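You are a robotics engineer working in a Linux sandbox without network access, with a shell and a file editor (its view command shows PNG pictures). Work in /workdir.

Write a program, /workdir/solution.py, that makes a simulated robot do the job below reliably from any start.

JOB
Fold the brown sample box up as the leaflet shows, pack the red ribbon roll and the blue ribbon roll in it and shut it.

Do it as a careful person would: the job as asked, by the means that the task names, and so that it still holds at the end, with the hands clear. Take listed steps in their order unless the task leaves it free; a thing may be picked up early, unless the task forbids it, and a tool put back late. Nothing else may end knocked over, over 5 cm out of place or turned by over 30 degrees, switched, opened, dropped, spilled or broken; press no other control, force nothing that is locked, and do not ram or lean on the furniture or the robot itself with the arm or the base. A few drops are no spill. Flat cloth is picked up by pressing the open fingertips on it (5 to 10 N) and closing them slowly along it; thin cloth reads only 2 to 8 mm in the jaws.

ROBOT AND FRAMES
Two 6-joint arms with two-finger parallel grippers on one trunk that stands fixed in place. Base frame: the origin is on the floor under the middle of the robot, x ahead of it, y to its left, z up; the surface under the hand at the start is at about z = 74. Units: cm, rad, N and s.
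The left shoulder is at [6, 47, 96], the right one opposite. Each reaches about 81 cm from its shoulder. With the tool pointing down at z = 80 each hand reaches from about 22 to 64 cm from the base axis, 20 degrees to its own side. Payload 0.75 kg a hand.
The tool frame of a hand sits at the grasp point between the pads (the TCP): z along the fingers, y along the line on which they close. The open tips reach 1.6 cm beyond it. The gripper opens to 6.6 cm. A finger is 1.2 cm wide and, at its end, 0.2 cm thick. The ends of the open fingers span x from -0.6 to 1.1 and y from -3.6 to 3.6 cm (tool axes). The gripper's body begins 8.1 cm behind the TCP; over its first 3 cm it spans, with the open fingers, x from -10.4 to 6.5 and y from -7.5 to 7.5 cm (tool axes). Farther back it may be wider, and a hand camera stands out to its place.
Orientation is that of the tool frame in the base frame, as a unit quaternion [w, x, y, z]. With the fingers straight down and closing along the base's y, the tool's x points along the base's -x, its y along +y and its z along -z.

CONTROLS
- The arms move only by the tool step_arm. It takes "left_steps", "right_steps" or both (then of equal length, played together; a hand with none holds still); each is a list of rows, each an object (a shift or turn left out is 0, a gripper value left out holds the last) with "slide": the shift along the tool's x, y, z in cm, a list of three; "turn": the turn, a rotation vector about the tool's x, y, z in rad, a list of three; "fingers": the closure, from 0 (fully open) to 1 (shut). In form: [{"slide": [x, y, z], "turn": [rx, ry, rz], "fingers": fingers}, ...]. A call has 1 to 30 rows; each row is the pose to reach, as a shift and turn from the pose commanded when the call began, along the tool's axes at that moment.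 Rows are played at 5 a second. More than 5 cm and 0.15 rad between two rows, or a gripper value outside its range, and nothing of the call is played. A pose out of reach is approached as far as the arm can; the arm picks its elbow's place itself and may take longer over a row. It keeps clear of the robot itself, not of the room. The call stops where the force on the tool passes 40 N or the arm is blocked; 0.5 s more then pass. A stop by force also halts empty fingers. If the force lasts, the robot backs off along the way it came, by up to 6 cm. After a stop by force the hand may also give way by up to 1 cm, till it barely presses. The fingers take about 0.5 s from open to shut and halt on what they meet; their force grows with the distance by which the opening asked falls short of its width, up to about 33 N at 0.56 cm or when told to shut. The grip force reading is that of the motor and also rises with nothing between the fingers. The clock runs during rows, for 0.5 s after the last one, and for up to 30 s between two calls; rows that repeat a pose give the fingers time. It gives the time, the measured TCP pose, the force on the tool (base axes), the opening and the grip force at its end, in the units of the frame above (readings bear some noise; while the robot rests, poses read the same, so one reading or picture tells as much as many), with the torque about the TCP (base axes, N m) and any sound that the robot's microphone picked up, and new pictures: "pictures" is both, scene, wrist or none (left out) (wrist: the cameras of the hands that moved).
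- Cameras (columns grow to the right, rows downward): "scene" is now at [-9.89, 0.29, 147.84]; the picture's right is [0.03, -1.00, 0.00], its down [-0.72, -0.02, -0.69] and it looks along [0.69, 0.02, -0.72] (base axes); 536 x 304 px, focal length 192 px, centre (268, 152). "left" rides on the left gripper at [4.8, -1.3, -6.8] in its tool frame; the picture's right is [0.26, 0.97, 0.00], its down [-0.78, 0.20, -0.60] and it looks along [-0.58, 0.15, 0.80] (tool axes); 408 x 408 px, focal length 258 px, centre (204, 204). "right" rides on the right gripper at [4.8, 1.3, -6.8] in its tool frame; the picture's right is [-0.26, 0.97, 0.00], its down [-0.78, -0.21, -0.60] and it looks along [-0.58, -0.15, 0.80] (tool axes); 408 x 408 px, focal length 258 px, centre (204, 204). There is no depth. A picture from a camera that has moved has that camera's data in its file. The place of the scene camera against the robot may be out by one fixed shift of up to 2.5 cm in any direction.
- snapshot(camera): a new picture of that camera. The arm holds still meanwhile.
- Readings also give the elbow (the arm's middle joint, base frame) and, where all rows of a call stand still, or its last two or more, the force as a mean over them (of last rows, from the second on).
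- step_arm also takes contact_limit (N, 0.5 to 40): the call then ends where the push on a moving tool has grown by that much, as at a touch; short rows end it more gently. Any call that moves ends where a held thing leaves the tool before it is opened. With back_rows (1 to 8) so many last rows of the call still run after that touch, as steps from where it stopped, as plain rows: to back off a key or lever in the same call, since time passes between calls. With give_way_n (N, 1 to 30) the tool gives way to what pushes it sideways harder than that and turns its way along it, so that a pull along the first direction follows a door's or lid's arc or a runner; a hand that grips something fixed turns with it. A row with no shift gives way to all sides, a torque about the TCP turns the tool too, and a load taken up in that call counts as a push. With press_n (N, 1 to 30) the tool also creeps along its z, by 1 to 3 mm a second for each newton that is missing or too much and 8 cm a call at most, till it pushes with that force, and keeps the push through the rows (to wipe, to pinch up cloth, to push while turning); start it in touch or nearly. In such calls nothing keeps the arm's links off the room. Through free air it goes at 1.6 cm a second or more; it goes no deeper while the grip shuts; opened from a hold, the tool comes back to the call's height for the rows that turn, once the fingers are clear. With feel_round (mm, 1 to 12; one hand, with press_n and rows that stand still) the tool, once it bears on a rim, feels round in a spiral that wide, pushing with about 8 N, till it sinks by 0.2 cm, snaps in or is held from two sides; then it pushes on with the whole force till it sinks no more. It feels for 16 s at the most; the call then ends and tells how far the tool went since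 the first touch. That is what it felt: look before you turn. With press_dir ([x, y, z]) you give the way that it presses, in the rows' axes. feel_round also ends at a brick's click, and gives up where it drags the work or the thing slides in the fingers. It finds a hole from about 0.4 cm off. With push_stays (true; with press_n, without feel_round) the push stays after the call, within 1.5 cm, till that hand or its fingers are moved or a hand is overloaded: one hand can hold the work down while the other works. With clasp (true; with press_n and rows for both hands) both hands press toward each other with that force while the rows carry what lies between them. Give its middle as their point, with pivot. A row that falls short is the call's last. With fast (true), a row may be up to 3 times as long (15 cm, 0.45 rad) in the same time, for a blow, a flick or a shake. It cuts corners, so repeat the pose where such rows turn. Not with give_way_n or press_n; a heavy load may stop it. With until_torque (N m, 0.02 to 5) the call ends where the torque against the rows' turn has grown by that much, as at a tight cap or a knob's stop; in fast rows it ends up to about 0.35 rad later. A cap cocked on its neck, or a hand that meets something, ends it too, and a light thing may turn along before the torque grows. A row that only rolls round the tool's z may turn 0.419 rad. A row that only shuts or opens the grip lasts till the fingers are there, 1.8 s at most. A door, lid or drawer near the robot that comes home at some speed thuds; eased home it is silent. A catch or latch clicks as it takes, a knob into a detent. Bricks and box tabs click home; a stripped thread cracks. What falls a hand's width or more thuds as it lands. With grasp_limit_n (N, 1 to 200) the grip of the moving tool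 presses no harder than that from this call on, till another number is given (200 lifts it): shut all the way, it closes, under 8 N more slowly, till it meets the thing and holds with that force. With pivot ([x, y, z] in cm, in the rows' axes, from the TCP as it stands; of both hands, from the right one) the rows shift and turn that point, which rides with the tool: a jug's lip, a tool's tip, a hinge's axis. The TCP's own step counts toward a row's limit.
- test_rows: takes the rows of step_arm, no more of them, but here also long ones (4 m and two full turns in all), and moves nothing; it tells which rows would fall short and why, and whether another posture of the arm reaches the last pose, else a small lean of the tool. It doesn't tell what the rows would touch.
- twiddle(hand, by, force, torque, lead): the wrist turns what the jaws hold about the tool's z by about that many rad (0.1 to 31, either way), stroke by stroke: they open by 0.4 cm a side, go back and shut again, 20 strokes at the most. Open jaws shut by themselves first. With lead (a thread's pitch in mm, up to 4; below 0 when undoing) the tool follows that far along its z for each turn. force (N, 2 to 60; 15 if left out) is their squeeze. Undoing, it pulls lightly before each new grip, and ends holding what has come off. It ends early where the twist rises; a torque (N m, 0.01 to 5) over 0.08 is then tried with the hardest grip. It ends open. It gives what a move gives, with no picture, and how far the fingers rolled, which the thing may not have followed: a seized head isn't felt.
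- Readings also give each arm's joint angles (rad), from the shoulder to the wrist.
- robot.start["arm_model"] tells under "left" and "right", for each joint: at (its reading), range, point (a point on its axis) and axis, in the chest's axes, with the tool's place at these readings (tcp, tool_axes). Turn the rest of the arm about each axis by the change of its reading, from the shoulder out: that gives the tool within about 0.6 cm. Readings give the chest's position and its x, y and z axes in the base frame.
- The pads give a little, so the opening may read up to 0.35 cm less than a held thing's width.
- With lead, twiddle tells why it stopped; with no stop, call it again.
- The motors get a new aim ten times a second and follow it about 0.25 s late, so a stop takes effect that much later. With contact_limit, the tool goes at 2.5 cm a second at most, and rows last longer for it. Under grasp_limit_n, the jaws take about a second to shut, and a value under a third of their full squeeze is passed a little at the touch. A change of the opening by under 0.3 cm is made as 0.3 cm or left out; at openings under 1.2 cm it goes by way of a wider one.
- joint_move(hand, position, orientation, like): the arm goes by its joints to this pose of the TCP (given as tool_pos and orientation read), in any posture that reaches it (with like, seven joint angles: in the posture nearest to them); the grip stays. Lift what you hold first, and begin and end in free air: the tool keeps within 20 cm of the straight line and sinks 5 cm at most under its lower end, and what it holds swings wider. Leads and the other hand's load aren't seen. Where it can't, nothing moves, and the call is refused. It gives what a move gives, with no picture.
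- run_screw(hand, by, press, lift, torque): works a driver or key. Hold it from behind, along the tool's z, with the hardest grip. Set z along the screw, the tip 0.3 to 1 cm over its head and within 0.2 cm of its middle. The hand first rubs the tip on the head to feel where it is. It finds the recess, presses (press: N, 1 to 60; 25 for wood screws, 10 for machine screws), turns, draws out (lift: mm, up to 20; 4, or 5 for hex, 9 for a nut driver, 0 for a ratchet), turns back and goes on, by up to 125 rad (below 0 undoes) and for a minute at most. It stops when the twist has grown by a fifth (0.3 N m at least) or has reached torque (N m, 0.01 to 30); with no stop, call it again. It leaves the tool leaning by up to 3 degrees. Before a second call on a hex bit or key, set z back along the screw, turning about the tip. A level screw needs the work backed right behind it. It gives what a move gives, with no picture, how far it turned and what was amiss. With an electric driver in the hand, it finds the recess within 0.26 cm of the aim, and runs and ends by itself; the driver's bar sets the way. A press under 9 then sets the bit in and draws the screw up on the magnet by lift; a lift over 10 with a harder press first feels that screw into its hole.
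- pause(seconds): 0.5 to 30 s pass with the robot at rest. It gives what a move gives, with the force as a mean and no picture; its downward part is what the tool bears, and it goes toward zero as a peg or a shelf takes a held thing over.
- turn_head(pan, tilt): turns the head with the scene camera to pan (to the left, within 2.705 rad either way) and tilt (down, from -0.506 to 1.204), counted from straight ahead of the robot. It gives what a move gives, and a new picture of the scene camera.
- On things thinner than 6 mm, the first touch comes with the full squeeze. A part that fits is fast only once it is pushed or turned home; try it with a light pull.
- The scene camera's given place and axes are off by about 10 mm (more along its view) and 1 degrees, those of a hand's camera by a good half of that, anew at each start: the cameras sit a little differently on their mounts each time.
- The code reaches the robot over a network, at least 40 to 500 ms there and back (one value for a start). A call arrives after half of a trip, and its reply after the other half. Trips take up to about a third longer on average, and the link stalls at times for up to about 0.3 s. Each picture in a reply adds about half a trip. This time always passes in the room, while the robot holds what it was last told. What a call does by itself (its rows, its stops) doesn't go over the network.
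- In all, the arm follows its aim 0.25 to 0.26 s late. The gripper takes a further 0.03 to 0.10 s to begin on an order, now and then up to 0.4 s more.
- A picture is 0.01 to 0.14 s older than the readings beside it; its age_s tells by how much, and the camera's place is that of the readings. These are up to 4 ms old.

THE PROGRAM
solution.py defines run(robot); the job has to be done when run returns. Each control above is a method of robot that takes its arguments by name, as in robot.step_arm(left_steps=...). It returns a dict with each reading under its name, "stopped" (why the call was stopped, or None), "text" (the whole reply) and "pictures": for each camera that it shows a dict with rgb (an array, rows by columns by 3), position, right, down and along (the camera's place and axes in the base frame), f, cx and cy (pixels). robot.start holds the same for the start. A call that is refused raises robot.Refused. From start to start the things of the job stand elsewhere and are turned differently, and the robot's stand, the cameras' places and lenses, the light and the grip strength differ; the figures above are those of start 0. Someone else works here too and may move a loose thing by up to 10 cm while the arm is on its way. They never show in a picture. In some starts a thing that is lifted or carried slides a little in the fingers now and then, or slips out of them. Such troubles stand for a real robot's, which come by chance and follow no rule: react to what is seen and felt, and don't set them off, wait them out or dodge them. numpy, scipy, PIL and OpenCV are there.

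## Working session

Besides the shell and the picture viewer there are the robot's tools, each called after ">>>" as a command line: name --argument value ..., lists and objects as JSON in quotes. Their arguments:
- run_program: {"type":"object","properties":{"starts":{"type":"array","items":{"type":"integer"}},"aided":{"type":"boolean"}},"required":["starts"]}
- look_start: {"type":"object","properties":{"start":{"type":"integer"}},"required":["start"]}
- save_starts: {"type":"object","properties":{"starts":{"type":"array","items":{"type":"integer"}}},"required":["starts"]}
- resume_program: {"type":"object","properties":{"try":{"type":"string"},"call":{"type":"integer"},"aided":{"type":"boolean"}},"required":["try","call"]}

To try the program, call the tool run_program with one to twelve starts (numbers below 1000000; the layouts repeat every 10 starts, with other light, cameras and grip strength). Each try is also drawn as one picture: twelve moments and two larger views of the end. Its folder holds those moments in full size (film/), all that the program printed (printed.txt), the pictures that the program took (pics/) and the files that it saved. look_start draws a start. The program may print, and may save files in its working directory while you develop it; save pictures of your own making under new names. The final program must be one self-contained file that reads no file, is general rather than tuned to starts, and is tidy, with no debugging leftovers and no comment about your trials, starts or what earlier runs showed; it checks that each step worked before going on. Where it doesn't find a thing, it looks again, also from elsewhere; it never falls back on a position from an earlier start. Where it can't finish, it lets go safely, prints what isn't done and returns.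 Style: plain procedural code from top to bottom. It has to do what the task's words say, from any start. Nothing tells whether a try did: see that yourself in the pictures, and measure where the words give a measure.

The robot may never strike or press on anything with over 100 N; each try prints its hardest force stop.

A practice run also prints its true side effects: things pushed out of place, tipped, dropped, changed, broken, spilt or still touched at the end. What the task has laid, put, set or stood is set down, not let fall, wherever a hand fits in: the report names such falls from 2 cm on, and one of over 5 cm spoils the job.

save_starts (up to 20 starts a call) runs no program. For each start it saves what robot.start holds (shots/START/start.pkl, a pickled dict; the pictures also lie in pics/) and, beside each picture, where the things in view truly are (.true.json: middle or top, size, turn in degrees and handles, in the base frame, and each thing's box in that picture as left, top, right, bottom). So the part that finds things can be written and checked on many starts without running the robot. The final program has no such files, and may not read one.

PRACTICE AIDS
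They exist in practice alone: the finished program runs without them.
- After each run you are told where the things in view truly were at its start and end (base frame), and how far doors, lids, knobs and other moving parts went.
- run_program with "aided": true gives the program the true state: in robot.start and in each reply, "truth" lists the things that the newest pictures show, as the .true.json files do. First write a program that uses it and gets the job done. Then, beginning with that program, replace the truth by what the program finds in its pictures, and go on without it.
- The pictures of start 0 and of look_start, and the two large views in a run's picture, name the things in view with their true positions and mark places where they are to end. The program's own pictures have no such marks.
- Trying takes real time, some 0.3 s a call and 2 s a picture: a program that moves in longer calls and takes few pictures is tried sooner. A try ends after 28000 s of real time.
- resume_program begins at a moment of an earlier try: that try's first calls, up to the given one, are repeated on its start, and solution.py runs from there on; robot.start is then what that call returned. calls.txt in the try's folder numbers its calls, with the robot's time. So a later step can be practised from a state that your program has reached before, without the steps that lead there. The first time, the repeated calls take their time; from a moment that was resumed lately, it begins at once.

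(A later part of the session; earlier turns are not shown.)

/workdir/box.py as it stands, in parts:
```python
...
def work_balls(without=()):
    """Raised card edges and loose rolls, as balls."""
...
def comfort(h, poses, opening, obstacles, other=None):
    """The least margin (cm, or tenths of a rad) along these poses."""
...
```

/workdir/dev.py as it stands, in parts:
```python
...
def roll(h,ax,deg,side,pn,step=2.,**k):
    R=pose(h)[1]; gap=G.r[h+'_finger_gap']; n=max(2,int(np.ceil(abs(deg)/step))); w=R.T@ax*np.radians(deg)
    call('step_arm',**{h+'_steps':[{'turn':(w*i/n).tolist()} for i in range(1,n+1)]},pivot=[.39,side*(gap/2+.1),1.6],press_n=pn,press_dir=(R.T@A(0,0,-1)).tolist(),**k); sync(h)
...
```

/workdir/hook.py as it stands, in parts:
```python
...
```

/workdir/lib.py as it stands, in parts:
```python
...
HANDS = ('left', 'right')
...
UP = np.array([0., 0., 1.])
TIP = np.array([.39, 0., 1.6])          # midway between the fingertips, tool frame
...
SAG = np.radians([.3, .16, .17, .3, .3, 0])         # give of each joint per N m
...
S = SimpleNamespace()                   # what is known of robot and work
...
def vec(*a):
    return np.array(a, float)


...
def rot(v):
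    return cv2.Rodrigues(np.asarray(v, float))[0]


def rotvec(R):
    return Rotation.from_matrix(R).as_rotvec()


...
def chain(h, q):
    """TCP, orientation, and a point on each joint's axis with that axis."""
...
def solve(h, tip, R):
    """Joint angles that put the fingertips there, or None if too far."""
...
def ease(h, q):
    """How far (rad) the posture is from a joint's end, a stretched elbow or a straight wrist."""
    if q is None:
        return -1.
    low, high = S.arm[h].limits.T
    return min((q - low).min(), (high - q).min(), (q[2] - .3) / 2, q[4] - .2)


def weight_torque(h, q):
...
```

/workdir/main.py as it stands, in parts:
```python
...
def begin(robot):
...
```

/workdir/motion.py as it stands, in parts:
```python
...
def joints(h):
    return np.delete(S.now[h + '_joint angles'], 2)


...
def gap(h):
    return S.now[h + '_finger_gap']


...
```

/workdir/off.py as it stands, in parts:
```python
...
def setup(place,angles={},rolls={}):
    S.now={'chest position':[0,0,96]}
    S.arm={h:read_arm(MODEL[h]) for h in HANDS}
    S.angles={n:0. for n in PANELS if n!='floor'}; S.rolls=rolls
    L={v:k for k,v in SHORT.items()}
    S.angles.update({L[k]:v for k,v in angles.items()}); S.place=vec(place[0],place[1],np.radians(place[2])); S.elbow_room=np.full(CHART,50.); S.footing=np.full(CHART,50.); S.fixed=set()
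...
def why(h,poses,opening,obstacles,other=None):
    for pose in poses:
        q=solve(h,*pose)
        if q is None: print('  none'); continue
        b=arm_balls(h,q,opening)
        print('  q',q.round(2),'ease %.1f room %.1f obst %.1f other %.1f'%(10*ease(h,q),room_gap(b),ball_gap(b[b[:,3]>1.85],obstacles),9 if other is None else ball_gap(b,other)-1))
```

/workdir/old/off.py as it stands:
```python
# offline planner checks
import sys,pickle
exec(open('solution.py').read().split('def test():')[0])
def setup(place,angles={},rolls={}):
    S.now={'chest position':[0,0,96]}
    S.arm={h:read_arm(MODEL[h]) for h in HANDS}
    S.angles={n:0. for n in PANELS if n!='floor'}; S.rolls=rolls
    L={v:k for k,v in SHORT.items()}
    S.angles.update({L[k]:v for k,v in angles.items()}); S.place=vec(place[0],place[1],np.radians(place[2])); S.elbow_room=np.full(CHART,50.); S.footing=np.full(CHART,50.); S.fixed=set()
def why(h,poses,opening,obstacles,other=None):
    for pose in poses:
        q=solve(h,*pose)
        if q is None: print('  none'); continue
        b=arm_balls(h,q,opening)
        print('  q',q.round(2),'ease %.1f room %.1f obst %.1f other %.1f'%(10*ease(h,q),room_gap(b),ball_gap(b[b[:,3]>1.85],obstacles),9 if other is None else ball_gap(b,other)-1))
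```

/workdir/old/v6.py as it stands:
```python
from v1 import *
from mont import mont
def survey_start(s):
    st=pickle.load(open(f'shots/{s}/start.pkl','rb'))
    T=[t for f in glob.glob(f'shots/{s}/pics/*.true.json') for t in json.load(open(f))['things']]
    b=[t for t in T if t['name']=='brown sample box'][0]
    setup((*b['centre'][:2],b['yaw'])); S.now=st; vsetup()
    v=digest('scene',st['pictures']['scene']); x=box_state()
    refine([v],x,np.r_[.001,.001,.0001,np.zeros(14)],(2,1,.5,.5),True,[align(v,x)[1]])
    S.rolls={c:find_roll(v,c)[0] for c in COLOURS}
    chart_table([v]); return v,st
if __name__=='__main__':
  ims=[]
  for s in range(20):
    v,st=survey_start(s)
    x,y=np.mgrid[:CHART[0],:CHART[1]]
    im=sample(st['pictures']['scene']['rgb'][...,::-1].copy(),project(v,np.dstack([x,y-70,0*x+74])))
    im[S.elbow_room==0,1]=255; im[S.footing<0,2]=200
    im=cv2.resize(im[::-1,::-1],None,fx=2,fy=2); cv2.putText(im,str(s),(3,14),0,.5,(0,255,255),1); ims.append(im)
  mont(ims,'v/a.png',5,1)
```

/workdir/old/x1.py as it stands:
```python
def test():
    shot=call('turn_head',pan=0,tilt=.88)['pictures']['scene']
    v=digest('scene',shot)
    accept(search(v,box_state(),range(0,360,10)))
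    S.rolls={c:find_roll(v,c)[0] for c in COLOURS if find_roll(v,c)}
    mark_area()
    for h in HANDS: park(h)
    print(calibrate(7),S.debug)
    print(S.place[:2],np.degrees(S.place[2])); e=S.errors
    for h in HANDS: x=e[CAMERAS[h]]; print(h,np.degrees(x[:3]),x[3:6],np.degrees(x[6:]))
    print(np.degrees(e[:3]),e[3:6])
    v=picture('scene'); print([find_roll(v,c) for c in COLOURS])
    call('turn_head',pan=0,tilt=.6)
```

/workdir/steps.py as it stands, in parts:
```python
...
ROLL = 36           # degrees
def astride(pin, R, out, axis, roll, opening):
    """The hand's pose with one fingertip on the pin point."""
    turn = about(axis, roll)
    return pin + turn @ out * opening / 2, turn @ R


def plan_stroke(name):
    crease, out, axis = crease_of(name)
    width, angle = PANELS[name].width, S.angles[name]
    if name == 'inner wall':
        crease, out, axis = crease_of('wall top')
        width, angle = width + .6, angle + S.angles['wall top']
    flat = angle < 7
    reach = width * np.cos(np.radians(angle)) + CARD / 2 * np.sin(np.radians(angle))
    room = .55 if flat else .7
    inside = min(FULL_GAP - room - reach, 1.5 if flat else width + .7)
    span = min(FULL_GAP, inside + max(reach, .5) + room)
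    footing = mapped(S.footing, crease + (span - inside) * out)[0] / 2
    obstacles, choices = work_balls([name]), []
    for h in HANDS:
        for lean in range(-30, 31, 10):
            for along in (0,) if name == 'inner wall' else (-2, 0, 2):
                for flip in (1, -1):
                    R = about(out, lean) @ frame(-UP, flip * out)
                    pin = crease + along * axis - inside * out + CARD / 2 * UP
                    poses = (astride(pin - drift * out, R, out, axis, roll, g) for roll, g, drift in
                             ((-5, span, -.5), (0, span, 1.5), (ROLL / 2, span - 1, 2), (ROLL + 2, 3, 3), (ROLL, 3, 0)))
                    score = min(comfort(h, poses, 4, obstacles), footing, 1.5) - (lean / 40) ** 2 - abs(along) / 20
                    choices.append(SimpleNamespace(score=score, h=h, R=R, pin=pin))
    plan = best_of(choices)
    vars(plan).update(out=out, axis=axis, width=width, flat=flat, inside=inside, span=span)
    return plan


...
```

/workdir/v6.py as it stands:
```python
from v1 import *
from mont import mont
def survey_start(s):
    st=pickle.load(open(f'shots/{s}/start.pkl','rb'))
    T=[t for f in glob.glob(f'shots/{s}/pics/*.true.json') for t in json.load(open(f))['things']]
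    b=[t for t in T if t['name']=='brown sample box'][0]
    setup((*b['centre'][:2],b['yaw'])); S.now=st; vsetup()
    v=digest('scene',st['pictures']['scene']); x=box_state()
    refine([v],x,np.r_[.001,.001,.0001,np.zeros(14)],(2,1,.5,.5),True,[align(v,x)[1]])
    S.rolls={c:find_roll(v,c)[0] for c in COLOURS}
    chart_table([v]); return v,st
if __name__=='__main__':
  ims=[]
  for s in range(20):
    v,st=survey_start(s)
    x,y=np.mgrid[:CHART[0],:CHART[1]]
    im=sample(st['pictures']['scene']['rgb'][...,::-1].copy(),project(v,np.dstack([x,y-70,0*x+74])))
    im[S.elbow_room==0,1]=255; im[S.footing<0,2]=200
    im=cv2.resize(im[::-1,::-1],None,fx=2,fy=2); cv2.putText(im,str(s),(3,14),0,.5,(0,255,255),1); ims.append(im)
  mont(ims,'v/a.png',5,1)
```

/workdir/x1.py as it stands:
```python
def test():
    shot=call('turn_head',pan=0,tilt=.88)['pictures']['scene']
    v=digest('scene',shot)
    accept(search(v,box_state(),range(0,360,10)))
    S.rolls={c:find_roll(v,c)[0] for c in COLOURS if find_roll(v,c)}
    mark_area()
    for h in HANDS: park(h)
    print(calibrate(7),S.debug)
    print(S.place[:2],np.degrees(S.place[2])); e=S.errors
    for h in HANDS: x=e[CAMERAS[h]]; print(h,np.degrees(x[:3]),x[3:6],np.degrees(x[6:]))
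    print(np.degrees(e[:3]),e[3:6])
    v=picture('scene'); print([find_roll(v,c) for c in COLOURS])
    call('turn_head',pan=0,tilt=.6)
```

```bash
        ease_off(h)
        nudge(jaws, gaps=0, hold=4, grasp_limit_n=200)
        nudge(jaws, gaps=0, hold=3, grasp_limit_n=5)
        ridge = tip + way(0, 1) * ((tips(jaws)[0] - at(0, -7.8)) @ way(0, 1))
        press_ridge(h, ridge, R)
        if S.clicks >= 2:
            break
    nudge(jaws, gaps=3, hold=2)
    slide(h, (ridge - tips(h)[0]) * (1.3, 1.3, 0) + .25 * way(0, 1), 26, 3, hold=6)
    ease_off(h)
    follow(h, [(ridge + 7 * UP, R)])
    follow(jaws, [(clasp[0] - 9 * clasp[1][:, 2], clasp[1])], 1.5)
E
cat > lid.py <<'E'


# ---------------------------------------------------------------- back wall and lid

LID = 'back wall', 'lid', 'lid flap', 'left lid wing', 'right lid wing'
AJAR = 62           # the lid's crease while the flap is pushed in
EASED = 25          # the flap is bent back so far, so that it springs against the inner wall and holds the lid shut


def plan_tray_hold(h):
    """Shut fingers on the floor of the finished tray, leaning out over its front wall."""
    obstacles, choices = work_balls(), []
    for point in (at(0, y, CARD) for y in (-1.5, 0)):
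        for lean in (15, 22, 29, 36):
            for swing_by in (-50, -25, 0, 25, 50):
                for turn in (0, 90, 180, 270):
                    R = about(UP, swing_by) @ about(way(1, 0), lean) @ frame(-UP, about(UP, turn) @ way(0, 1))
                    score = min(comfort(h, [(point, R)], 0, obstacles), 1.5)
                    if score > 0:
                        balls = arm_balls(h, solve(h, point, R), 0)
                        score = min(score, 2 * ball_gap(balls[balls[:, 3] > 1.2], obstacles))
                        ahead, above = (balls[:, :3] - at(0, 8.15)) @ way(0, -1), balls[:, 2] - TABLE - 5
                        far = np.hypot(ahead, above)
                        slope = np.degrees(np.arctan2(above, ahead) + np.arcsin(np.minimum(balls[:, 3] / far, 1)))
                        free = 164 - slope[far < 18 + balls[:, 3]].max()
                        choices.append(SimpleNamespace(score=min(score, 1) + min(free, 130) / 20, ease=score, h=h,
                                                       pose=(point, R), balls=balls))
    return best_of(choices)


def plan_lift(hold):
    """Take the flap by its faces and lead it up till the back wall stands, then halfway back."""
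    h, obstacles, choices = OTHER[hold.h], work_balls(LID), []
    now = [S.angles[name] for name in LID[:3]]
    spots = [spot('lid flap', zip(LID, state), 0, 30.3) for state in [*np.linspace(now, (72, 0, EASED), 7), (30, 10, 52)]]
    for x in (-2, 0, 2):
        for tilt in (-30, -15, 0, 15, 30):
            for flip in (1, -1):
                poses = [(point + way(x, 0), about(R[:, 2], tilt) @ frame(-R[:, 1], flip * R[:, 2])) for point, R in spots]
                score = min(comfort(h, poses, 2, obstacles, hold.balls), 1.5) - (tilt / 60) ** 2 - abs(x) / 10
                choices.append(SimpleNamespace(score=score, h=h, poses=poses))
    return best_of(choices)


def plan_close(h, other, now, count=8):
    """One open finger pushes the lid over and slides down it, till the other stands behind the back wall."""
    obstacles, choices, fingers = work_balls(LID), [], []
    upright = vec(90, min(now[1] + 14, AJAR - 6))
    for state in [now - (4, 6), *np.linspace(now, upright, 5)[1:], *np.linspace(upright, (90, AJAR), 4)[1:]][:count]:
        if sum(state) < 80:
            fingers.append(spot('lid', zip(LID, state), 0, 28.3, -.2)[0] - 2.5 * way(0, .2, 1))
        else:
            fingers.append(spot('lid', zip(LID, state), 0, 13.05 + np.interp(sum(state), (95, 150), (12.7, 6.1)), -.15)[0])
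    for tilt in (-30, -15, 0, 15, 30):
        for flip in (1, -1):
            R = about(way(0, 1), tilt) @ about(way(-1, 0), 35) @ frame(-UP, way(0, flip))
            poses = [(finger + flip * R[:, 1] * FULL_GAP / 2, R) for finger in fingers]
            score = min(comfort(h, poses, FULL_GAP, obstacles, other), 1.5)
            choices.append(SimpleNamespace(score=score - (tilt / 60) ** 2, h=h, poses=poses))
    return best_of(choices)


def plan_backstop(h):
    """Open fingers that stand against the front wall."""
    obstacles, choices = work_balls(LID), []
    for lean in (32, 40, 48):
        for flip in (1, -1):
            R = about(way(1, 0), lean) @ frame(-UP, way(flip, 0))
            pose = at(0, -8.35, 4.3) - .49 * R[:, 0] * np.sign(R[2, 0]), R
            score = min(comfort(h, [pose], 5, obstacles), 1.5) - abs(lean - 40) / 40 - .3 * (R[2, 0] < 0)
            choices.append(SimpleNamespace(score=score, h=h, pose=pose))
    return best_of(choices)


def tuck_pose(R, lid, flap, opening, shift=0.):
    """The lower fingertip on the flap, the upper one over the lid."""
    point = spot('lid flap', zip(LID, (88, lid, flap)), 0, 31.3, -.05)[0]
    return astride(point + way(0, shift), R, way(0, 1), way(1, 0), 45, opening)


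def press_pose(R, height, pitch, opening, shift=0.):
    """The upper fingertip on the lid."""
    return astride(at(0, shift - 4.4, height), R, way(0, -1), way(1, 0), pitch, opening)


def plan_tuck(h, other):
    obstacles, choices = work_balls(LID), []
    for tilt in (-30, -15, 0, 15, 30):
        for flip in (1, -1):
            R = about(way(0, 1), tilt) @ frame(-UP, way(0, flip))
            poses = [tuck_pose(R, AJAR, 30, 5), tuck_pose(R, AJAR, 104, 4), tuck_pose(R, 82, 104, 3.2),
                     press_pose(R, 7.5, 22, 5.5), press_pose(R, 5, 22, 5.5)]
            choices.append(SimpleNamespace(score=min(comfort(h, poses, 4, obstacles, other), 1.5) - (tilt / 50) ** 2, R=R))
    return best_of(choices)


def plan_shut(h, now):
    """This hand works at the front of the box, the other behind it."""
    stop = plan_backstop(h)
    if stop.score > -1:
        stop.close = plan_close(OTHER[h], arm_balls(h, solve(h, *stop.pose), 5), now)
        stop.score = min(stop.score, stop.close.score)
    if stop.score > -1:
        stop.tuck = plan_tuck(h, arm_balls(OTHER[h], solve(OTHER[h], *stop.close.poses[-1]), FULL_GAP))
        stop.score = min(stop.score, stop.tuck.score)
    return stop


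def plan_lid():
    """A hold for raising the back wall, at a place where the lid can later be shut too."""
    choices = []
    for h in HANDS:
        hold = plan_tray_hold(h)
        hold.score = hold.ease
        if hold.score > 0:
            hold.score = min(hold.score, plan_lift(hold).score, plan_shut(h, vec(40, 17)).score,
                             plan_close(OTHER[h], hold.balls, vec(20, 15), 5).score + .5)
        choices.append(hold)
    return best_of(choices)


def lift_lid():
    plan = feasible(plan_lift(held(plan_lid)))
    h, (tip, R) = plan.h, plan.poses[0]
    arrive(h, tip - 9 * R[:, 2], R)
    S.expected = {'back wall': 18, 'lid': 15, 'lid flap': 48}
    follow(h, [(tip - 4 * R[:, 2], R), (tip, R)], 1.5, gaps=4.5)
    nudge(h, gaps=0, hold=4, grasp_limit_n=200)
    follow(h, plan.poses[1:-1], 1.5, hold=2)
    tip, R = plan.poses[-1]
    follow(h, [(tip, R)], 1.5)
    nudge(h, gaps=FULL_GAP, hold=2)
    follow(h, [(tip - 7 * R[:, 2], R)], 1.5)


def push_lid(plan):
    h, (tip, R) = plan.h, plan.poses[0]
    arrive(h, tip + way(0, 5, 8), R)
    follow(h, [(tip + way(0, 3), R), (tip, R)], 1.5, gaps=FULL_GAP)
    for pose in plan.poses[1:]:
        strive(h, *pose, FULL_GAP, 1, 1.5)


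def lid_state():
    return vec(S.angles['back wall'], S.angles['lid'])


def raise_back_wall():
    hold = held(plan_lid)
    plan = feasible(plan_close(OTHER[hold.h], hold.balls, lid_state(), 5))
    S.expected = {'back wall': 45, 'lid': 19}
    push_lid(plan)
    tip, R = tips(plan.h)
    follow(plan.h, [(tip + way(0, 5, 2), R), (tip + way(0, 14, 1), R)], 1.5)


def shut_lid():
    """One hand closes the lid most of the way and backs the box. The other pushes the flap in with one finger
    while its second finger brings the lid down."""
    plan = feasible(best_of([plan_shut(h, lid_state()) for h in HANDS]))
    h, rear, (tip, R) = plan.h, plan.close.h, plan.pose
    arrive(h, tip + way(0, -3, 9), R)
    follow(h, [(tip + way(0, -2), R), (tip, R)], 1.5, gaps=5)
    S.busy, S.expected = {h}, {'back wall': 89, 'lid': 93, 'lid flap': 87}
    push_lid(plan.close)
    strive(rear, *plan.close.poses[-1], FULL_GAP, 2, 1.5)
    follow(h, [(tip + way(0, -3), R), (tip + way(0, -7, 4), R)], 1.5)
    R = plan.tuck.R

    def slack():
        """How far the finger behind the back wall has let the box go back."""
        point, turned = tips(rear)
        return (point - at(0, 8.3)) @ way(0, 1) + abs(turned[:, 1] @ way(0, 1)) * gap(rear) / 2

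    tip, turned = tuck_pose(R, AJAR, 30, 5)
    goto(h, tip - 4 * turned[:, 2], turned)
    for flap, opening in ((30, 5), (60, 5), (80, 4.8), (94, 4.4)):
        strive(h, *tuck_pose(R, AJAR, flap, opening, slack()), opening, 2, 2)
    for further in (0, .35, .7, 1.05):
        strive(h, *tuck_pose(R, AJAR + 4, 103, 3.6, slack() + further), 3.6, 3, 2)
        strive(h, *tuck_pose(R, 74, 103, 3.2, slack() + further), 3.2, 2, 2)
        low = tuck_pose(R, 81, 103, 3.2, slack() + further)
        strive(h, *low, 3.2, 3, 2)
        if tips(h)[0][2] < low[0][2] + .6:
            break
    else:
        raise Upset
    shift = slack()
    for height, pitch, opening in ((7.6, 34, 3.2), (7.2, 22, 3.2), (7.2, 22, 5.5), (6.2, 22, 5.5), (5.1, 22, 5.5)):
        strive(h, *press_pose(R, height, pitch, opening, shift), opening, 2, 2)
    tip, R = tips(rear)
    follow(rear, [(tip + way(0, 2, 3), R), (tip + way(0, 6, 9), R)], 1)
    tip, R = tips(h)
    follow(h, [(tip + way(0, -1, 3), R), (tip + way(0, -4, 9), R)], 1)
    S.busy = set()
    call('pause', seconds=8)
E
cat > pack.py <<'E'


# ---------------------------------------------------------------- the rolls

BERTHS = (-3.3, -1), (3.3, -1)


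def in_box(centre):
    """A place on the table in the box's own axes."""
    return (rz(S.place[2]).T @ vec(*(centre - S.place[:2]), 0))[:2]


def packed(colour):
    return colour in S.rolls and (np.abs(in_box(S.rolls[colour])) < 6).all()


def plan_move(colour, target):
    """One hand that reaches both the roll and the target at the same lean."""
    roll, choices = vec(*S.rolls[colour], TABLE + .55), []
    others = np.array([(*p, TABLE + 1, 2.9) for c, p in S.rolls.items() if c != colour] + [(0, 0, 0, 0)])
    obstacles = work_balls()

    def grip(h, point, heading, lean):
        across = about(UP, heading) @ way(0, 1)
        R = about(across, lean) @ frame(-UP, across)
        tip = point + .49 * abs(np.sin(np.radians(lean))) * UP + .4 * R[:, 2] / -R[2, 2] * (1, 1, 0)
        score = min(comfort(h, [(tip, R), (tip + 8 * UP, R)], FULL_GAP, obstacles), 1.5)
        if score > 0:
            balls = arm_balls(h, solve(h, tip, R), FULL_GAP)
            score = min(score, ball_gap(balls, others) + .6, ball_gap(balls, obstacles[obstacles[:, 3] < 1]) + .6)
        return SimpleNamespace(score=score, pose=(tip, R))

    for h in HANDS:
        for lean in (0, -12, 12, -24, 24, -35, 35, -43, 43):
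            pick = best_of([grip(h, roll, heading, lean) for heading in range(0, 360, 20)])
            put = best_of([grip(h, target + .7 * UP, heading, lean) for heading in range(0, 360, 15)])
            score = min(pick.score, put.score)
            choices.append(SimpleNamespace(score=score - abs(lean) / 50 * min(max(score, 0), 1), h=h, pick=pick.pose, put=put.pose))
    return best_of(choices)


def move_roll(colour, target):
    plan = feasible(plan_move(colour, target))
    h, (tip, R) = plan.h, plan.pick
    arrive(h, tip + 9 * UP, R)
    nudge(h, gaps=FULL_GAP, hold=2)
    found = find_roll(picture(h), colour)
    if not found or np.linalg.norm(found[0] - S.rolls[colour]) > 2:
        raise Upset
    tip = tip + vec(*(found[0] - S.rolls[colour]), 0)
    follow(h, [(tip + 2.5 * UP, R)], 1.5)
    strive(h, tip + 2.5 * UP, R, FULL_GAP, 2, 1)
    strive(h, tip, R, FULL_GAP, 1, 1)
    nudge(h, gaps=0, hold=4, grasp_limit_n=25)
    if gap(h) < ROLL_WIDTH - .9:
        raise Upset
    S.laden = h
    first, last = (tip + 7.5 * UP, R), (plan.put[0] + 7 * UP, plan.put[1])
    postures = np.linspace(solve(h, *first), solve(h, *last), 7)
    path = [(point, chain(h, q)[1]) for point, q in zip(np.linspace(first[0], last[0], 7), postures)]
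    for pose in path + [(plan.put[0] + 1.5 * UP, plan.put[1])]:
        follow(h, [pose], 1.5)
        if gap(h) < ROLL_WIDTH - 1.2:
            S.laden = None
            raise Upset
    strive(h, *plan.put, 0, 2, 1)
    nudge(h, gaps=FULL_GAP, hold=2)
    S.laden = None
    follow(h, [(plan.put[0] + 9 * UP, plan.put[1])], 1.5)


def pack(colour):
    seek_roll(colour)
    taken = [in_box(S.rolls[other]) for other in COLOURS if packed(other)]
    berths = [at(*berth, CARD) for berth in BERTHS if all(np.linalg.norm(berth - place) > 4 for place in taken)]
    move_roll(colour, max(berths, key=lambda berth: plan_move(colour, berth).score))


def distance_to_work(centre, goal):
    return min(np.linalg.norm(footprint(place)[:, :2] - centre, axis=1).min() for place in places_between(S.place, goal))


def set_aside(colour, goal):
    """Move a roll to the nearest free spot that the box doesn't pass on its way to the work place."""
    spots = [vec(x, y) for x in range(26, 62, 2) for y in range(-40, 41, 2)]
    for centre in sorted(spots, key=lambda p: np.linalg.norm(p - S.rolls[colour])):
        if (mapped(S.footing, centre) > 4 and mapped(S.elbow_room, centre) > 7 and distance_to_work(centre, goal) > 8.5
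                and all(np.linalg.norm(centre - S.rolls[other]) > 8.5 for other in S.rolls if other != colour)
                and plan_move(colour, vec(*centre, TABLE)).score > .2):
            return move_roll(colour, vec(*centre, TABLE))
E
cat > main.py <<'E'


# ---------------------------------------------------------------- the job

def attempt(action, *arguments):
    """One piece of work, and a look at what came of it. False if it was broken off."""
    try:
        action(*arguments)
        calm = True
    except Upset:
        withdraw()
        calm = False
    look()
    return calm


def fold(name, angle, tries, action, *arguments):
    """Repeat an action till that crease is seen to rest at this angle or more."""
    for _ in range(tries):
        if S.angles[name] < angle:
            attempt(action, *arguments)
    if S.angles[name] < angle:
        raise GiveUp('the %s is not folded' % name)


def settle(angles):
    """These creases can't change any more."""
    S.angles.update(angles)
    S.fixed |= set(angles)


def clear_work_place():
    goal = work_place()
    for colour in 3 * COLOURS:
        seek_roll(colour)
        if distance_to_work(S.rolls[colour], goal) < 6:
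            attempt(set_aside, colour, goal)


def bring_to_work_place():
    for _ in range(4):
        goal = work_place()
        off = np.diff(places_between(S.place, goal, 2), axis=0)[0]
        if np.hypot(*off[:2]) < 2.5 and abs(off[2]) < .09:
            break
        clear_work_place()
        attempt(carry, goal)


def fold_sides():
    clear_work_place()
    for name in sorted(('left side', 'right side'), key=lambda name: -plan_stroke(name).score):
        fold(name, 62, 8, stroke, name)
        bring_to_work_place()
    fold('inner wall', 25, 5, stroke, 'inner wall')
    for side in SIDES:
        attempt(push_side, side, 1, OVERBENT) or attempt(push_side, side, 1, OVERBENT)


def fold_ears():
    for end in ENDS:
        for side in SIDES:
            fold(ear_name(side, end), 66, 4, fold_ear, side, end)


def fold_front():
    for _ in range(4):
        for side in SIDES:
            attempt(push_side, side, -1, UPRIGHT)
        fold('front wall', 28, 3, raise_front)
        attempt(roll_over)
        if S.angles['front wall'] > 78 and S.angles['wall top'] + S.angles['inner wall'] > 150:
            settle(dict.fromkeys(FRONT + ('left side', 'right side', 'left front ear', 'right front ear'), 90.))
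            return
    raise GiveUp('the inner wall is not latched')


def fold_lid_edges():
    for name in LID[3:]:
        fold(name, 88, 8, stroke, name, 168)
        settle({name: S.angles[name]})
    fold('lid flap', 55, 7, stroke, 'lid flap')


def fold_back_wall():
    for _ in range(3):
        if sum(lid_state()) < 20:
            attempt(lift_lid)
    fold('back wall', 30, 3, raise_back_wall)
    attempt(let_up)


def pack_rolls():
    for colour in 5 * COLOURS:
        if not packed(colour):
            attempt(pack, colour)
    for colour in COLOURS:
        if not packed(colour):
            raise GiveUp('the %s roll is not packed' % colour)


def shut_box():
    for _ in range(3):
        attempt(shut_lid)
        if sum(lid_state()) > 170:
            return
    raise GiveUp('the lid is not shut')


def begin(robot):
    S.robot, S.now = robot, robot.start
    S.arm = {h: read_arm(robot.start['arm_model'][h]) for h in HANDS}
    S.errors, S.known, S.white = np.zeros(30), np.eye(30), dict.fromkeys(CAMERAS, vec(150, 150, 150))
    S.footing = S.elbow_room = np.full(CHART, 50.)
    S.place, S.angles, S.rolls = vec(42, 0, np.pi), dict.fromkeys(HINGES, 0.), {}
    S.expected, S.fixed, S.busy, S.hold, S.laden, S.clicks = {}, set(), set(), None, None, 0
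    for h in HANDS:
        take_stock(h)


STEPS = survey, fold_sides, fold_ears, fold_front, fold_lid_edges, fold_back_wall, pack_rolls, shut_box


def run(robot):
    begin(robot)
    for k, step in enumerate(STEPS):
        try:
            step()
        except (GiveUp, Upset, robot.Refused) as reason:
            withdraw()
            print('Stopped:', str(reason) or 'a hand met something', '- not done:',
                  ', '.join(left.__name__.replace('_', ' ') for left in STEPS[k:]))
            return
    print('The box is folded, packed and shut.')
E
cat > hook.py <<'E'


# ================================================================ dev hook
import pickle, time, traceback, os
np.set_printoptions(precision=2, suppress=True, linewidth=170)
LOG=[]; D=SimpleNamespace(n=0,verbose=set(),file=None,depth=[],T={},t0=time.time())
SHORT={'left side':'LS','right side':'RS','left front ear':'LFE','right front ear':'RFE','left back ear':'LBE','right back ear':'RBE','front wall':'FW','wall top':'WT','inner wall':'IW','back wall':'BW','lid':'LID','left lid wing':'LW','right lid wing':'RW','lid flap':'FL'}
def log(*a):
    if D.file is None: D.file=open('dev.txt','w')
    print(D.n,*a,file=D.file,flush=True)
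_call=call
def call(name,**k):
    D.n+=1
    try: r=_call(name,**k)
    except S.robot.Refused as e:
        log('REFUSED',name,str(e)[:100]); raise
    LOG.append((D.n,name,k,r))
    if r.get('stopped') and 'left the tool' not in r['stopped']: log('STOP',D.depth[-1:],name,r['stopped'][:110])
    for key in r:
        if 'out of reach' in key: log('REACH',key)
    if r.get('heard'): log('HEARD',r['heard'])
    for t in r.get('truth',[]):
        n=t['name'].replace('brown sample box','').strip()
        D.T[n if 'roll' not in n else n+str(np.round(t['centre'][:2]))]=t
    return r
def inbox(p): return rz(S.place[2]).T@(p-at(0,0))
def brief(h,tag='',*cams):
    D.T={}
    for c in cams or ['scene']: call('snapshot',camera=c)
    T=D.T; p,R=tips(h); b=T.get('',{})
    log(' ',tag,h[0],inbox(p).round(1),'g%.1f'%gap(h),(rz(S.place[2]).T@vec(*S.now[h+'_force'])).round(0),'box',inbox(vec(*b['centre']))[:2].round(1) if b else '',b.get('tilt'),*['%s=%.0f'%(SHORT[n],T[n]['now']) for n in SHORT if n in T and n in S.expected])
def save():
    d={k:v for k,v in vars(S).items() if k!='robot'}
    if S.hold: d['hold']=SimpleNamespace(**{**vars(S.hold),'kind':(S.hold.kind[0].__name__,S.hold.kind[1])})
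    d['now']={k:v for k,v in S.now.items() if k!='pictures'}
    os.makedirs('st',exist_ok=True); pickle.dump(d,open('st_%d.pkl'%D.n,'wb'))
def restore(d,n):
    vars(S).update(pickle.load(open('/workdir/runs/%s/st_%d.pkl'%(d,n),'rb'))); D.n=n
    if S.hold: S.hold.kind=(globals()[S.hold.kind[0]],S.hold.kind[1])
_look=look
def look():
    old=dict(S.angles); D.T={}; t=time.process_time(); _look(); T=D.T; b=T.get('',{})
    e=np.r_[S.place[:2]-b['centre'][:2],(np.degrees(S.place[2])-b['yaw']+180)%360-180] if b else np.zeros(3)
    log('look t%.0f'%S.now['t'],'(%.1f %.1f %.0f)'%(*S.place[:2],np.degrees(S.place[2])),'e(%.1f %.1f %.0f)'%tuple(e),
        *['%s=%.0f'%(SHORT[n],S.angles[n])+('/%.0f'%T[n]['now'] if n in T else '') for n in SHORT if abs(S.angles[n]-old[n])>3 or n in T and abs(T[n]['now']-S.angles[n])>4],
        'cpu%.0f'%(time.process_time()-t))
    save()
def wrap(name,show=True):
    f=globals()[name]
    def g(*a,**k):
        if show: log(name,*[x for x in a if isinstance(x,(str,int,float,np.ndarray))])
        D.depth.append(name)
        try: return f(*a,**k)
        except Upset:
            if show: log('UPSET in',name,[x.name+':%d'%x.lineno for x in traceback.extract_tb(__import__('sys').exc_info()[2])][-3:])
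            raise
        finally: D.depth.pop()
    g.__name__=name; globals()[name]=g
for _n in 'stroke carry drag push_side fold_ear raise_front roll_over lift_lid raise_back_wall shut_lid move_roll withdraw'.split(): wrap(_n)
_feasible=feasible
def feasible(plan):
    if plan.score<.6: log('  score %.1f'%plan.score,getattr(plan,'h',''))
    return _feasible(plan)
_arrange=arrange
def arrange(p,*a):
    t=time.process_time(); r=_arrange(p,*a); t=time.process_time()-t
    if t>8: log('  arrange',p.__name__,'%.1f cpu%.0f'%(r.score,t))
    return r
_strive=strive
def strive(h,*a,**k):
    r=_strive(h,*a,**k)
    if D.verbose&set(D.depth): brief(h,'%s short %.1f'%(inbox(a[0]).round(1),r))
    return r
_run=run
def run(robot):
    try:
        if 'test' in globals():
            robot.start.setdefault('chest position',[0,0,96]); S.robot=robot; test()
        else: _run(robot)
    except Exception:
        log(traceback.format_exc()); raise
    finally:
        log('end real %.0f'%(time.time()-D.t0)); pickle.dump(LOG,open('log.pkl','wb'))
E
cat > mk.sh <<'E'
#!/bin/sh
cat lib.py motion.py box.py see.py look.py steps.py front.py lid.py pack.py main.py hook.py $1 > solution.py && python -c "import ast;ast.parse(open('solution.py').read())"
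E
python - <<'E'
s=open('/workdir/old/hook.py').read()
m=[l for l in s.split('\n') if l.startswith('MODEL=')][0]
open('/workdir/off.py','w').write('''# offline planner checks
import sys,pickle
exec(open('solution.py').read().split('def test():')[0])
'''+m+'''
def setup(place,angles={},rolls={}):
    S.now={'chest position':[0,0,96]}
    S.arm={h:read_arm(MODEL[h]) for h in HANDS}
    S.angles={n:0. for n in PANELS if n!='floor'}; S.rolls=rolls
    L={v:k for k,v in SHORT.items()}
    S.angles.update({L[k]:v for k,v in angles.items()}); S.place=vec(place[0],place[1],np.radians(place[2])); S.elbow_room=np.full(CHART,50.); S.footing=np.full(CHART,50.); S.fixed=set()
def state(d,n):
    restore(d,n)
def why(h,poses,opening,obstacles,other=None):
    for pose in poses:
        q=solve(h,*pose)
        if q is None: print('  none'); continue
        b=arm_balls(h,q,opening)
        print('  q',q.round(2),'ease %.1f room %.1f obst %.1f other %.1f'%(10*ease(h,q),room_gap(b),ball_gap(b[b[:,3]>1.85],obstacles),9 if other is None else ball_gap(b,other)-1))
''')
E
./mk.sh && cat > o6.py <<'E'
from v6 import *
def T(f,*a):
    t=time.time(); r=f(*a); print(' ',f.__name__,[x for x in a if isinstance(x,(str,int))],'%.1f'%r.score,getattr(r,'h',''),'%.1fs'%(time.time()-t)); return r
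setup((40,0,180),dict(LS=77,RS=77,IW=32))
T(plan_end,1)
setup((40,0,180),dict(LS=84,RS=84,IW=32,LBE=82,RBE=82))
T(plan_end,-1)
setup((40,0,180),dict(LS=90,RS=90,IW=90,FW=90,WT=90,LFE=90,RFE=90,LBE=82,RBE=82,LW=95,RW=95,FL=74))
h=T(plan_lid); T(plan_lift,h); s=T(plan_shut,'left',vec(40,17)); print(s.close.score,s.tuck.score); T(plan_close,'right',h.balls,vec(20,15),5)
for s in range(10):
    survey_start(s); g=work_place(); print(s,g[:2],np.degrees(g[2]),'room %.1f'%room_at(g,[]),[round(distance_to_work(p,g),1) for p in S.rolls.values()],[round(plan_stroke(n).score,1) for n in ('left side','right side')])
E
python o6.py
```

```text
  plan_end [1] 1.1 left 0.6s
  plan_end [-1] 0.6 right 1.0s
  plan_lid [] 1.4 left 0.3s
  plan_lift [] 1.5 right 0.1s
  plan_shut ['left'] 1.5 left 0.1s
1.5 1.5
  plan_close ['right', 5] 1.5 right 0.0s
0 [40. -8.] 180.0 room 1.2 [np.float64(0.2), np.float64(4.7)] [1.5, np.float32(-2.0)]
1 [40.  0.] 180.0 room 7.6 [np.float64(9.0), np.float64(9.8)] [np.float64(-0.8), np.float64(0.7)]
2 [40.  0.] 180.0 room 9.0 [np.float64(10.9), np.float64(8.7)] [-10.0, np.float64(-0.2)]
3 [40.  0.] 180.0 room 4.5 [np.float64(7.9), np.float64(6.6)] [np.float64(1.2), 1.2]
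4 [40.  0.] 180.0 room 8.1 [np.float64(14.7), np.float64(11.4)] [np.float64(0.9), 1.1]
5 [40.  0.] 180.0 room 9.0 [np.float64(14.7), np.float64(11.4)] [np.float64(-0.9), np.float64(0.3)]
6 [42. -6.] 180.0 room 1.1 [np.float64(0.1), np.float64(3.4)] [1.5, 1.5]
7 [40.  0.] 180.0 room 9.0 [np.float64(14.3), np.float64(18.1)] [1.1, 1.1]
8 [40.  0.] 180.0 room 5.5 [np.float64(8.5), np.float64(5.4)] [np.float64(1.0), 0.9]
9 [38.  2.] 170.0 room 1.5 [np.float64(8.5), np.float64(13.2)] [1.3, 1.3]
```

```bash
cd /workdir && sed -i 's/if distance_to_work(S.rolls\[colour\], goal) < 6:/if distance_to_work(S.rolls[colour], goal) < 5.2:/' main.py && ./mk.sh && cat > mock.py <<'E'
from v6 import *
import v6,v1,off
G=off.__dict__
class Refused(Exception): pass
class Mock:
    Refused=Refused
    def __init__(s,st): s.start=st; s.now={k:v for k,v in st.items() if k!='pictures'}; s.sent={h:chain(h,np.delete(st[h+'_joint angles'],2))[:2] for h in HANDS}; s.worst=9
    def rep(s,dt): s.now=dict(s.now,t=s.now['t']+dt,stopped=None,text=''); return s.now
    def put(s,h,p,R):
        q=solve(h,p+R@TIP,R)
        if q is None or ease(h,q)<-.1: log('BAD POSE',D.depth,h,q); 
        if q is not None: s.now=dict(s.now); s.now[h+'_joint angles']=np.insert(q+SAG*weight_torque(h,q),2,0).tolist()
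        s.sent[h]=p,R
    def joint_move(s,hand,position,orientation,like):
        s.put(hand,vec(*position),Rotation.from_quat(np.roll(orientation,-1)).as_matrix()); return s.rep(3)
    def step_arm(s,**k):
        for h in HANDS:
            rows=k.get(h+'_steps')
            if rows:
                P=[(np.zeros(3),np.zeros(3))]+[(vec(*r['slide']),vec(*r['turn'])) for r in rows]
                for a,b in zip(P,P[1:]):
                    if np.linalg.norm(a[0]-b[0])>5 or np.linalg.norm(rotvec(rot(a[1]).T@rot(b[1])))>.15: log('BIG ROW',D.depth,[x.name for x in traceback.extract_stack()][-7:-3])
                p,R=s.sent[h]; s.put(h,p+R@P[-1][0],R@rot(P[-1][1])); g=6.6*(1-rows[-1]['fingers'])
                s.now[h+'_finger_gap']=max(g,5.45) if 'move_roll' in D.depth else g
                n=len(rows)
        return s.rep(.5+.2*n)
    def pause(s,seconds): return s.rep(seconds)
def fake_look():
    for h in HANDS:
        if h not in S.busy: G['park'](h)
    S.angles.update(S.expected); S.expected={}
_mv=G['move_roll']
def mv(c,t):
    G['find_roll']=lambda v,c:(S.rolls[c],1); _mv(c,t); S.rolls[c]=t[:2]
for s in map(int,sys.argv[1:]):
    v,st=survey_start(s); keep=dict(vars(S)); r=Mock(st); D.n=0; D.file=open('/tmp/mock%d.txt'%s,'w'); begin(r)
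    for k in ('place','rolls','footing','elbow_room'): setattr(S,k,keep[k])
    G.update(look=fake_look,box_moved=lambda:False,picture=lambda c:None,move_roll=mv); t=time.time()
    try:
        for step in STEPS[1:]: step(); log('==',step.__name__,S.place.round(1))
        print(s,'ok t%.0f calls %d cpu %.0f'%(S.now['t'],D.n,time.time()-t))
    except GiveUp as e: print(s,'GIVE UP',e)
E
(python mock.py 0 1 2 3 4 & python mock.py 5 6 7 8 9; wait) 2>&1 | tail -30; grep -hE "BAD|BIG|UPSET" /tmp/mock?.txt | cut -d' ' -f2- | cut -c1-150 | sort | uniq -c | sort -rn | head -20
```

```text
0 GIVE UP the right side is not folded
1 GIVE UP the left side is not folded
2 GIVE UP the left side is not folded
3 GIVE UP the left side is not folded
4 GIVE UP the left side is not folded
5 GIVE UP the left side is not folded
6 GIVE UP the right side is not folded
7 GIVE UP the right side is not folded
8 GIVE UP the right side is not folded
9 GIVE UP the right side is not folded
     60 UPSET in stroke ['arrange:1140', 'feasible:2037', 'feasible:1063']
```

```bash
cd /workdir && head -30 /tmp/mock4.txt; wc -l solution.py; grep -c . solution.py
```

```text
0 stroke right side
25 stroke right side
41 stroke right side
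57 carry [40.    0.    3.14]
65 stroke left side
65 drag [-3.  3.  0.]
75   score 0.2 left
99 stroke left side
99   score 0.1 left
115 stroke left side
115   score -0.4 left
115 UPSET in stroke ['arrange:1140', 'feasible:2037', 'feasible:1063']
115 withdraw
115 stroke left side
115   score -0.4 left
115 UPSET in stroke ['arrange:1140', 'feasible:2037', 'feasible:1063']
115 withdraw
115 stroke left side
115   score -0.4 left
115 UPSET in stroke ['arrange:1140', 'feasible:2037', 'feasible:1063']
115 withdraw
115 stroke left side
115   score -0.4 left
115 UPSET in stroke ['arrange:1140', 'feasible:2037', 'feasible:1063']
115 withdraw
115 stroke left side
115   score -0.4 left
115 UPSET in stroke ['arrange:1140', 'feasible:2037', 'feasible:1063']
115 withdraw
115 stroke left side
2057 solution.py
1674
```

```bash
cd /workdir && cat > o7.py <<'E'
from off import *
for yaw in (180,):
  for name,ang in (('left side',dict(RS=77)),('left side',dict(RS=77,LS=34)),('right side',dict(LS=77,RS=34)),('inner wall',dict(LS=77,RS=77))):
    print(name,ang,yaw)
    for x in (34,37,40,43,46):
        row=[]
        for y in (-16,-12,-8,-4,0,4,8,12):
            setup((x,y,yaw),ang); p=plan_stroke(name); row.append('%4.1f%s'%(p.score,p.h[0]))
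        print(x,*row)
setup((40,0,180),dict(RS=77,LS=34)); p=plan_stroke('left side')
why(p.h,[astride(p.pin - d*p.out,p.R,p.out,p.axis,r,g) for r,g,d in ((-5,p.span,-.5),(0,p.span,1.5),(18,p.span-1,2),(38,3,3),(36,3,0))],4,work_balls(['left side']))
E
python o7.py
```

```text
left side {'RS': 77} 180
34  0.2r  0.2r  0.2r  0.2r  0.1r  0.2l  0.2l  0.2l
37  0.2r  0.2r  0.2r  0.1r -0.0r  0.1l  0.2l  0.2l
40  0.2r  0.2r  0.1r -0.0r -0.5l -0.0l  0.1l  0.2l
43  0.2r  0.1r -0.0r -0.5r -1.0l -0.5l -0.0l  0.1l
46  0.1r -0.5r -0.6r -1.5r -10.0l -1.4l -0.6l -0.5l
left side {'RS': 77, 'LS': 34} 180
34 -0.2r -0.2r -0.2r -0.2r -0.3l -0.2l -0.2l -0.2l
37 -0.2r -0.2r -0.2r -0.3r -0.4r -0.3l -0.2l -0.2l
40 -0.2r -0.2r -0.3r -0.2r -0.6l -0.2l -0.3l -0.2l
43 -0.2r -0.3r -0.1r -0.7r -0.9l -0.7l -0.1l -0.3l
46 -0.2r -0.4r -0.4r -0.9r -10.0l -0.9l -0.4l -0.4l
right side {'LS': 77, 'RS': 34} 180
34 -0.1r -0.1r -0.1l -0.1l -0.1l -0.1l -0.1l -0.1l
37 -0.2r -0.2l -0.2l -0.1r -0.1l -0.1l -0.2r -0.2r
40 -0.2r -0.2r -0.2r -0.3r -0.3l -0.3l -0.2l -0.2l
43 -0.2r -0.2r -0.3r -0.2r -0.4l -0.2l -0.3l -0.2l
46 -0.2r -0.2r -0.1l -0.1l -0.1l -0.1r -0.1r -0.2l
inner wall {'LS': 77, 'RS': 77} 180
34  1.5r -0.0r -0.3l  0.8l  1.4l  1.5l  1.5l  1.5l
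37  1.1r -0.1r -0.2l  0.3l  1.4l  1.5l  1.5l  1.5l
40  1.0r -0.6r -0.6l  0.0l  1.2l  1.4l  1.5l  1.5l
43  0.2r -0.5l -0.6l -0.4l  0.7l  1.4l  1.5l  1.5l
46 -0.1l -0.6l -0.4l -0.3l  0.0l  1.2l  1.4l  1.5l
  q [ 0.7   1.2   0.61  0.35  1.19 -0.97] ease 0.2 room 5.2 obst 2.3 other 9.0
  q [ 0.74  1.03  0.94  0.31  0.96 -0.99] ease 1.9 room 5.5 obst 3.5 other 9.0
  q [ 0.84  0.84  1.32  0.03  0.51 -0.81] ease 3.1 room 5.4 obst 5.7 other 9.0
  q [ 0.98  0.78  1.61 -1.36  0.3   0.53] ease 1.0 room 3.1 obst -0.3 other 9.0
  q [ 0.92  0.82  1.5  -1.02  0.27  0.15] ease 0.7 room 3.3 obst 2.8 other 9.0
```

```bash
cd /workdir && python - <<'E'
def sub(f,a,b,n=1):
    s=open(f).read(); assert s.count(a)>=1,(f,a); open(f,'w').write(s.replace(a,b) if n==0 else s.replace(a,b,n))
sub('steps.py','''                    poses = (astride(pin - drift * out, R, out, axis, roll, g) for roll, g, drift in
                             ((-5, span, -.5), (0, span, 1.5), (ROLL / 2, span - 1, 2), (ROLL + 2, 3, 3), (ROLL, 3, 0)))
                    score = min(comfort(h, poses, 4, obstacles), footing, 1.5) - (lean / 40) ** 2 - abs(along) / 20
                    choices.append(SimpleNamespace(score=score, h=h, R=R, pin=pin))
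''','''                    poses = [astride(pin, R, out, axis, *state) for state in ((-5, span), (ROLL / 2, span - 1), (ROLL + 2, 3))]
                    shoved = [(tip - drift * out, turned) for (tip, turned), drift in zip(poses, (-.5, 2, 3))]
                    score = min(comfort(h, poses, 4, obstacles), comfort(h, shoved, 4, obstacles[-1:]), footing, 1.5)
                    choices.append(SimpleNamespace(score=score - (lean / 40) ** 2 - abs(along) / 20, h=h, R=R, pin=pin))
''')
E
./mk.sh; python o7.py | head -18; (python mock.py 0 1 2 3 4 & python mock.py 5 6 7 8 9; wait) 2>&1 | tail -30; grep -hE "BAD|BIG|UPSET" /tmp/mock?.txt | cut -d' ' -f2- | cut -c1-150 | sort | uniq -c | sort -rn | head -20
```

```text
left side {'RS': 77} 180
34  1.5r  1.5r  1.5r  1.4r  1.2r  1.4l  1.5l  1.5l
37  1.5r  1.5r  1.4r  1.3r  0.6r  1.3l  1.4l  1.5l
40  1.5r  1.4r  1.3r  0.2r -0.5l  0.2l  1.3l  1.4l
43  1.4r  0.9r -0.0r -0.5r -1.0l -0.5l -0.0l  0.9l
46  0.5r -0.5r -1.0r -1.5r -10.0l -1.4l -1.0l -0.5l
left side {'RS': 77, 'LS': 34} 180
34  1.5r  1.5r  1.5r  1.4r  1.3l  1.4l  1.5l  1.5l
37  1.5r  1.5r  1.4r  1.3r  0.7r  1.3l  1.4l  1.5l
40  1.5r  1.4r  1.3r  0.4r -0.1l  0.4l  1.3l  1.4l
43  1.4r  1.2r  0.4r -0.7r -1.7l -0.7l  0.4l  1.2l
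46  0.5r  0.1r -1.1r -1.2r -10.0l -1.2l -1.1l  0.1l
right side {'LS': 77, 'RS': 34} 180
34 -0.1r -0.1r -0.1r -0.1l -0.1l -0.1l -0.1l -0.1l
37  1.1r  1.1r  1.1r  1.0r  0.8l  1.0l  1.1l  1.1l
40  1.5r  1.5r  1.4r  1.2r  0.9l  1.2l  1.4l  1.5l
43  1.5r  1.4r  1.2r  0.9r  0.5l  0.9l  1.2l  1.4l
46  1.4r  1.2r  0.8r  0.5r -0.6l  0.5l  0.8l  1.2l
0 GIVE UP the inner wall is not folded
1 ok t1305 calls 737 cpu 17
2 ok t1292 calls 734 cpu 14
3 ok t1255 calls 715 cpu 13
4 ok t1257 calls 716 cpu 12
5 ok t1302 calls 737 cpu 25
6 GIVE UP the inner wall is not folded
7 ok t1256 calls 716 cpu 15
8 ok t1292 calls 729 cpu 22
9 ok t1255 calls 712 cpu 19
     10 UPSET in stroke ['arrange:1140', 'feasible:2037', 'feasible:1063']
```

```bash
cd /workdir && python - <<'E'
def sub(f,a,b,n=1):
    s=open(f).read(); assert s.count(a)>=1,(f,a); open(f,'w').write(s.replace(a,b) if n==0 else s.replace(a,b,n))
sub('main.py','''        fold(name, 62, 8, stroke, name)
        bring_to_work_place()
    fold('inner wall', 25, 5, stroke, 'inner wall')
''','''        fold(name, 62, 8, stroke, name)
    fold('inner wall', 25, 5, stroke, 'inner wall')
    bring_to_work_place()
''')
E
./mk.sh; (python mock.py 0 1 2 3 4 & python mock.py 5 6 7 8 9; wait) 2>&1 | tail -30; grep -hE "BAD|BIG|UPSET" /tmp/mock?.txt | cut -d' ' -f2- | cut -c1-150 | sort | uniq -c | sort -rn | head -20; for s in 0 1 2 3 6 7; do echo "-- $s"; grep -E "drag|score|carry|move_roll" -B1 /tmp/mock$s.txt | grep -v '^--' | cut -d' ' -f2- | tr -s ' ' | tr '\n' ';'; echo; done
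cat > o7.py <<'E'
from off import *
for f,a,ang in ((plan_end,(1,),dict(LS=77,RS=77,IW=32)),(plan_end,(-1,),dict(LS=84,RS=84,IW=32,LBE=82,RBE=82))):
    for x in (36,38,40,42):
        row=[]
        for y in (-8,-6,-4,-2,0,2,4):
            setup((x,y,180),ang); p=f(*a); row.append('%4.1f%s'%(p.score,p.h[0]))
        print(x,*row)
E
python o7.py
```

```text
0 ok t1315 calls 756 cpu 13
1 ok t1290 calls 729 cpu 21
2 ok t1278 calls 726 cpu 14
3 ok t1221 calls 697 cpu 14
4 ok t1239 calls 707 cpu 16
5 ok t1287 calls 729 cpu 23
6 ok t1269 calls 726 cpu 13
7 ok t1239 calls 706 cpu 13
8 ok t1250 calls 709 cpu 16
9 ok t1254 calls 711 cpu 18
-- 0
move_roll red [60. 8. 74.];move_roll blue [ 60. -24. 74.];stroke right side;drag [6. 0. 0.];stroke inner wall;drag [-3. -3. 0.];stroke inner wall;carry [40. -8. 3.14];fold_ear 1 -1; score 0.0 right;roll_over; score 0.0 left;stroke right lid wing 168; score 0.5 right;== fold_back_wall [40. -8. 3.1];move_roll red [36.7 -7. 74.3]; score 0.5 left;move_roll blue [43.3 -7. 74.3];
-- 1
stroke right side;drag [-3. 0. 0.];stroke left side;drag [-3. 3. 0.];stroke inner wall;carry [40. 0. 3.14];fold_ear 1 -1;drag [-3. -3. 0.];stroke right lid wing 168;drag [3. 0. 0.];== fold_back_wall [40.1 -3.3 -3.1];move_roll red [36.82 -2.26 74.3 ];move_roll blue [43.42 -2.26 74.3 ];
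-- 2
stroke right side;drag [-3. 0. 0.];stroke right side;drag [-3. 0. 0.];stroke left side;drag [-3. 0. 0.];stroke inner wall;carry [40. 0. 3.14];== fold_back_wall [40. 0. 3.1];move_roll red [36.7 1. 74.3];move_roll blue [43.3 1. 74.3];
-- 3
stroke inner wall;carry [40. 0. 3.14];== fold_back_wall [40. 0. 3.1];move_roll red [36.7 1. 74.3];move_roll blue [43.3 1. 74.3];
-- 6
move_roll red [58. 16. 74.];stroke inner wall;drag [-3. -3. 0.];stroke inner wall;carry [42. -6. 3.14];fold_ear 1 -1; score 0.0 right;roll_over; score 0.0 left;stroke right lid wing 168; score 0.5 right;== fold_back_wall [42. -6. 3.1];move_roll red [38.7 -5. 74.3];move_roll blue [45.3 -5. 74.3]; score 0.2 right;
-- 7
stroke inner wall;drag [-3. -6. 0.];stroke inner wall;carry [40. 0. 3.14];== fold_back_wall [40. 0. -3.1];move_roll red [36.7 1. 74.3];move_roll blue [43.3 1. 74.3];
36  0.9l  0.9l  0.9l  0.9l  0.9l  1.1l  1.1l
38  1.4l  1.4l  1.4l  1.2l  1.1l  1.1l  1.1l
40  1.4l  1.4l  1.4l  1.3l  1.1l  1.1l  1.3l
42  1.4l  1.4l  1.4l  1.2l  1.1l  1.1l  1.3l
36  0.3r  0.6r  0.6r  0.6r  0.6r  0.4r  0.5r
38  0.3r  0.3r  0.6r  0.6r  0.6r  0.6r  0.4r
40  0.0r  0.3r  0.3r  0.6r  0.6r  0.6r  0.6r
42 -0.0r  0.0r  0.3r  0.3r  0.6r  0.6r  0.6r
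```

```bash
cd /workdir && echo "D.verbose={'shut_lid'}" > x1.py && ./mk.sh x1.py
```

```text
(no output)
```

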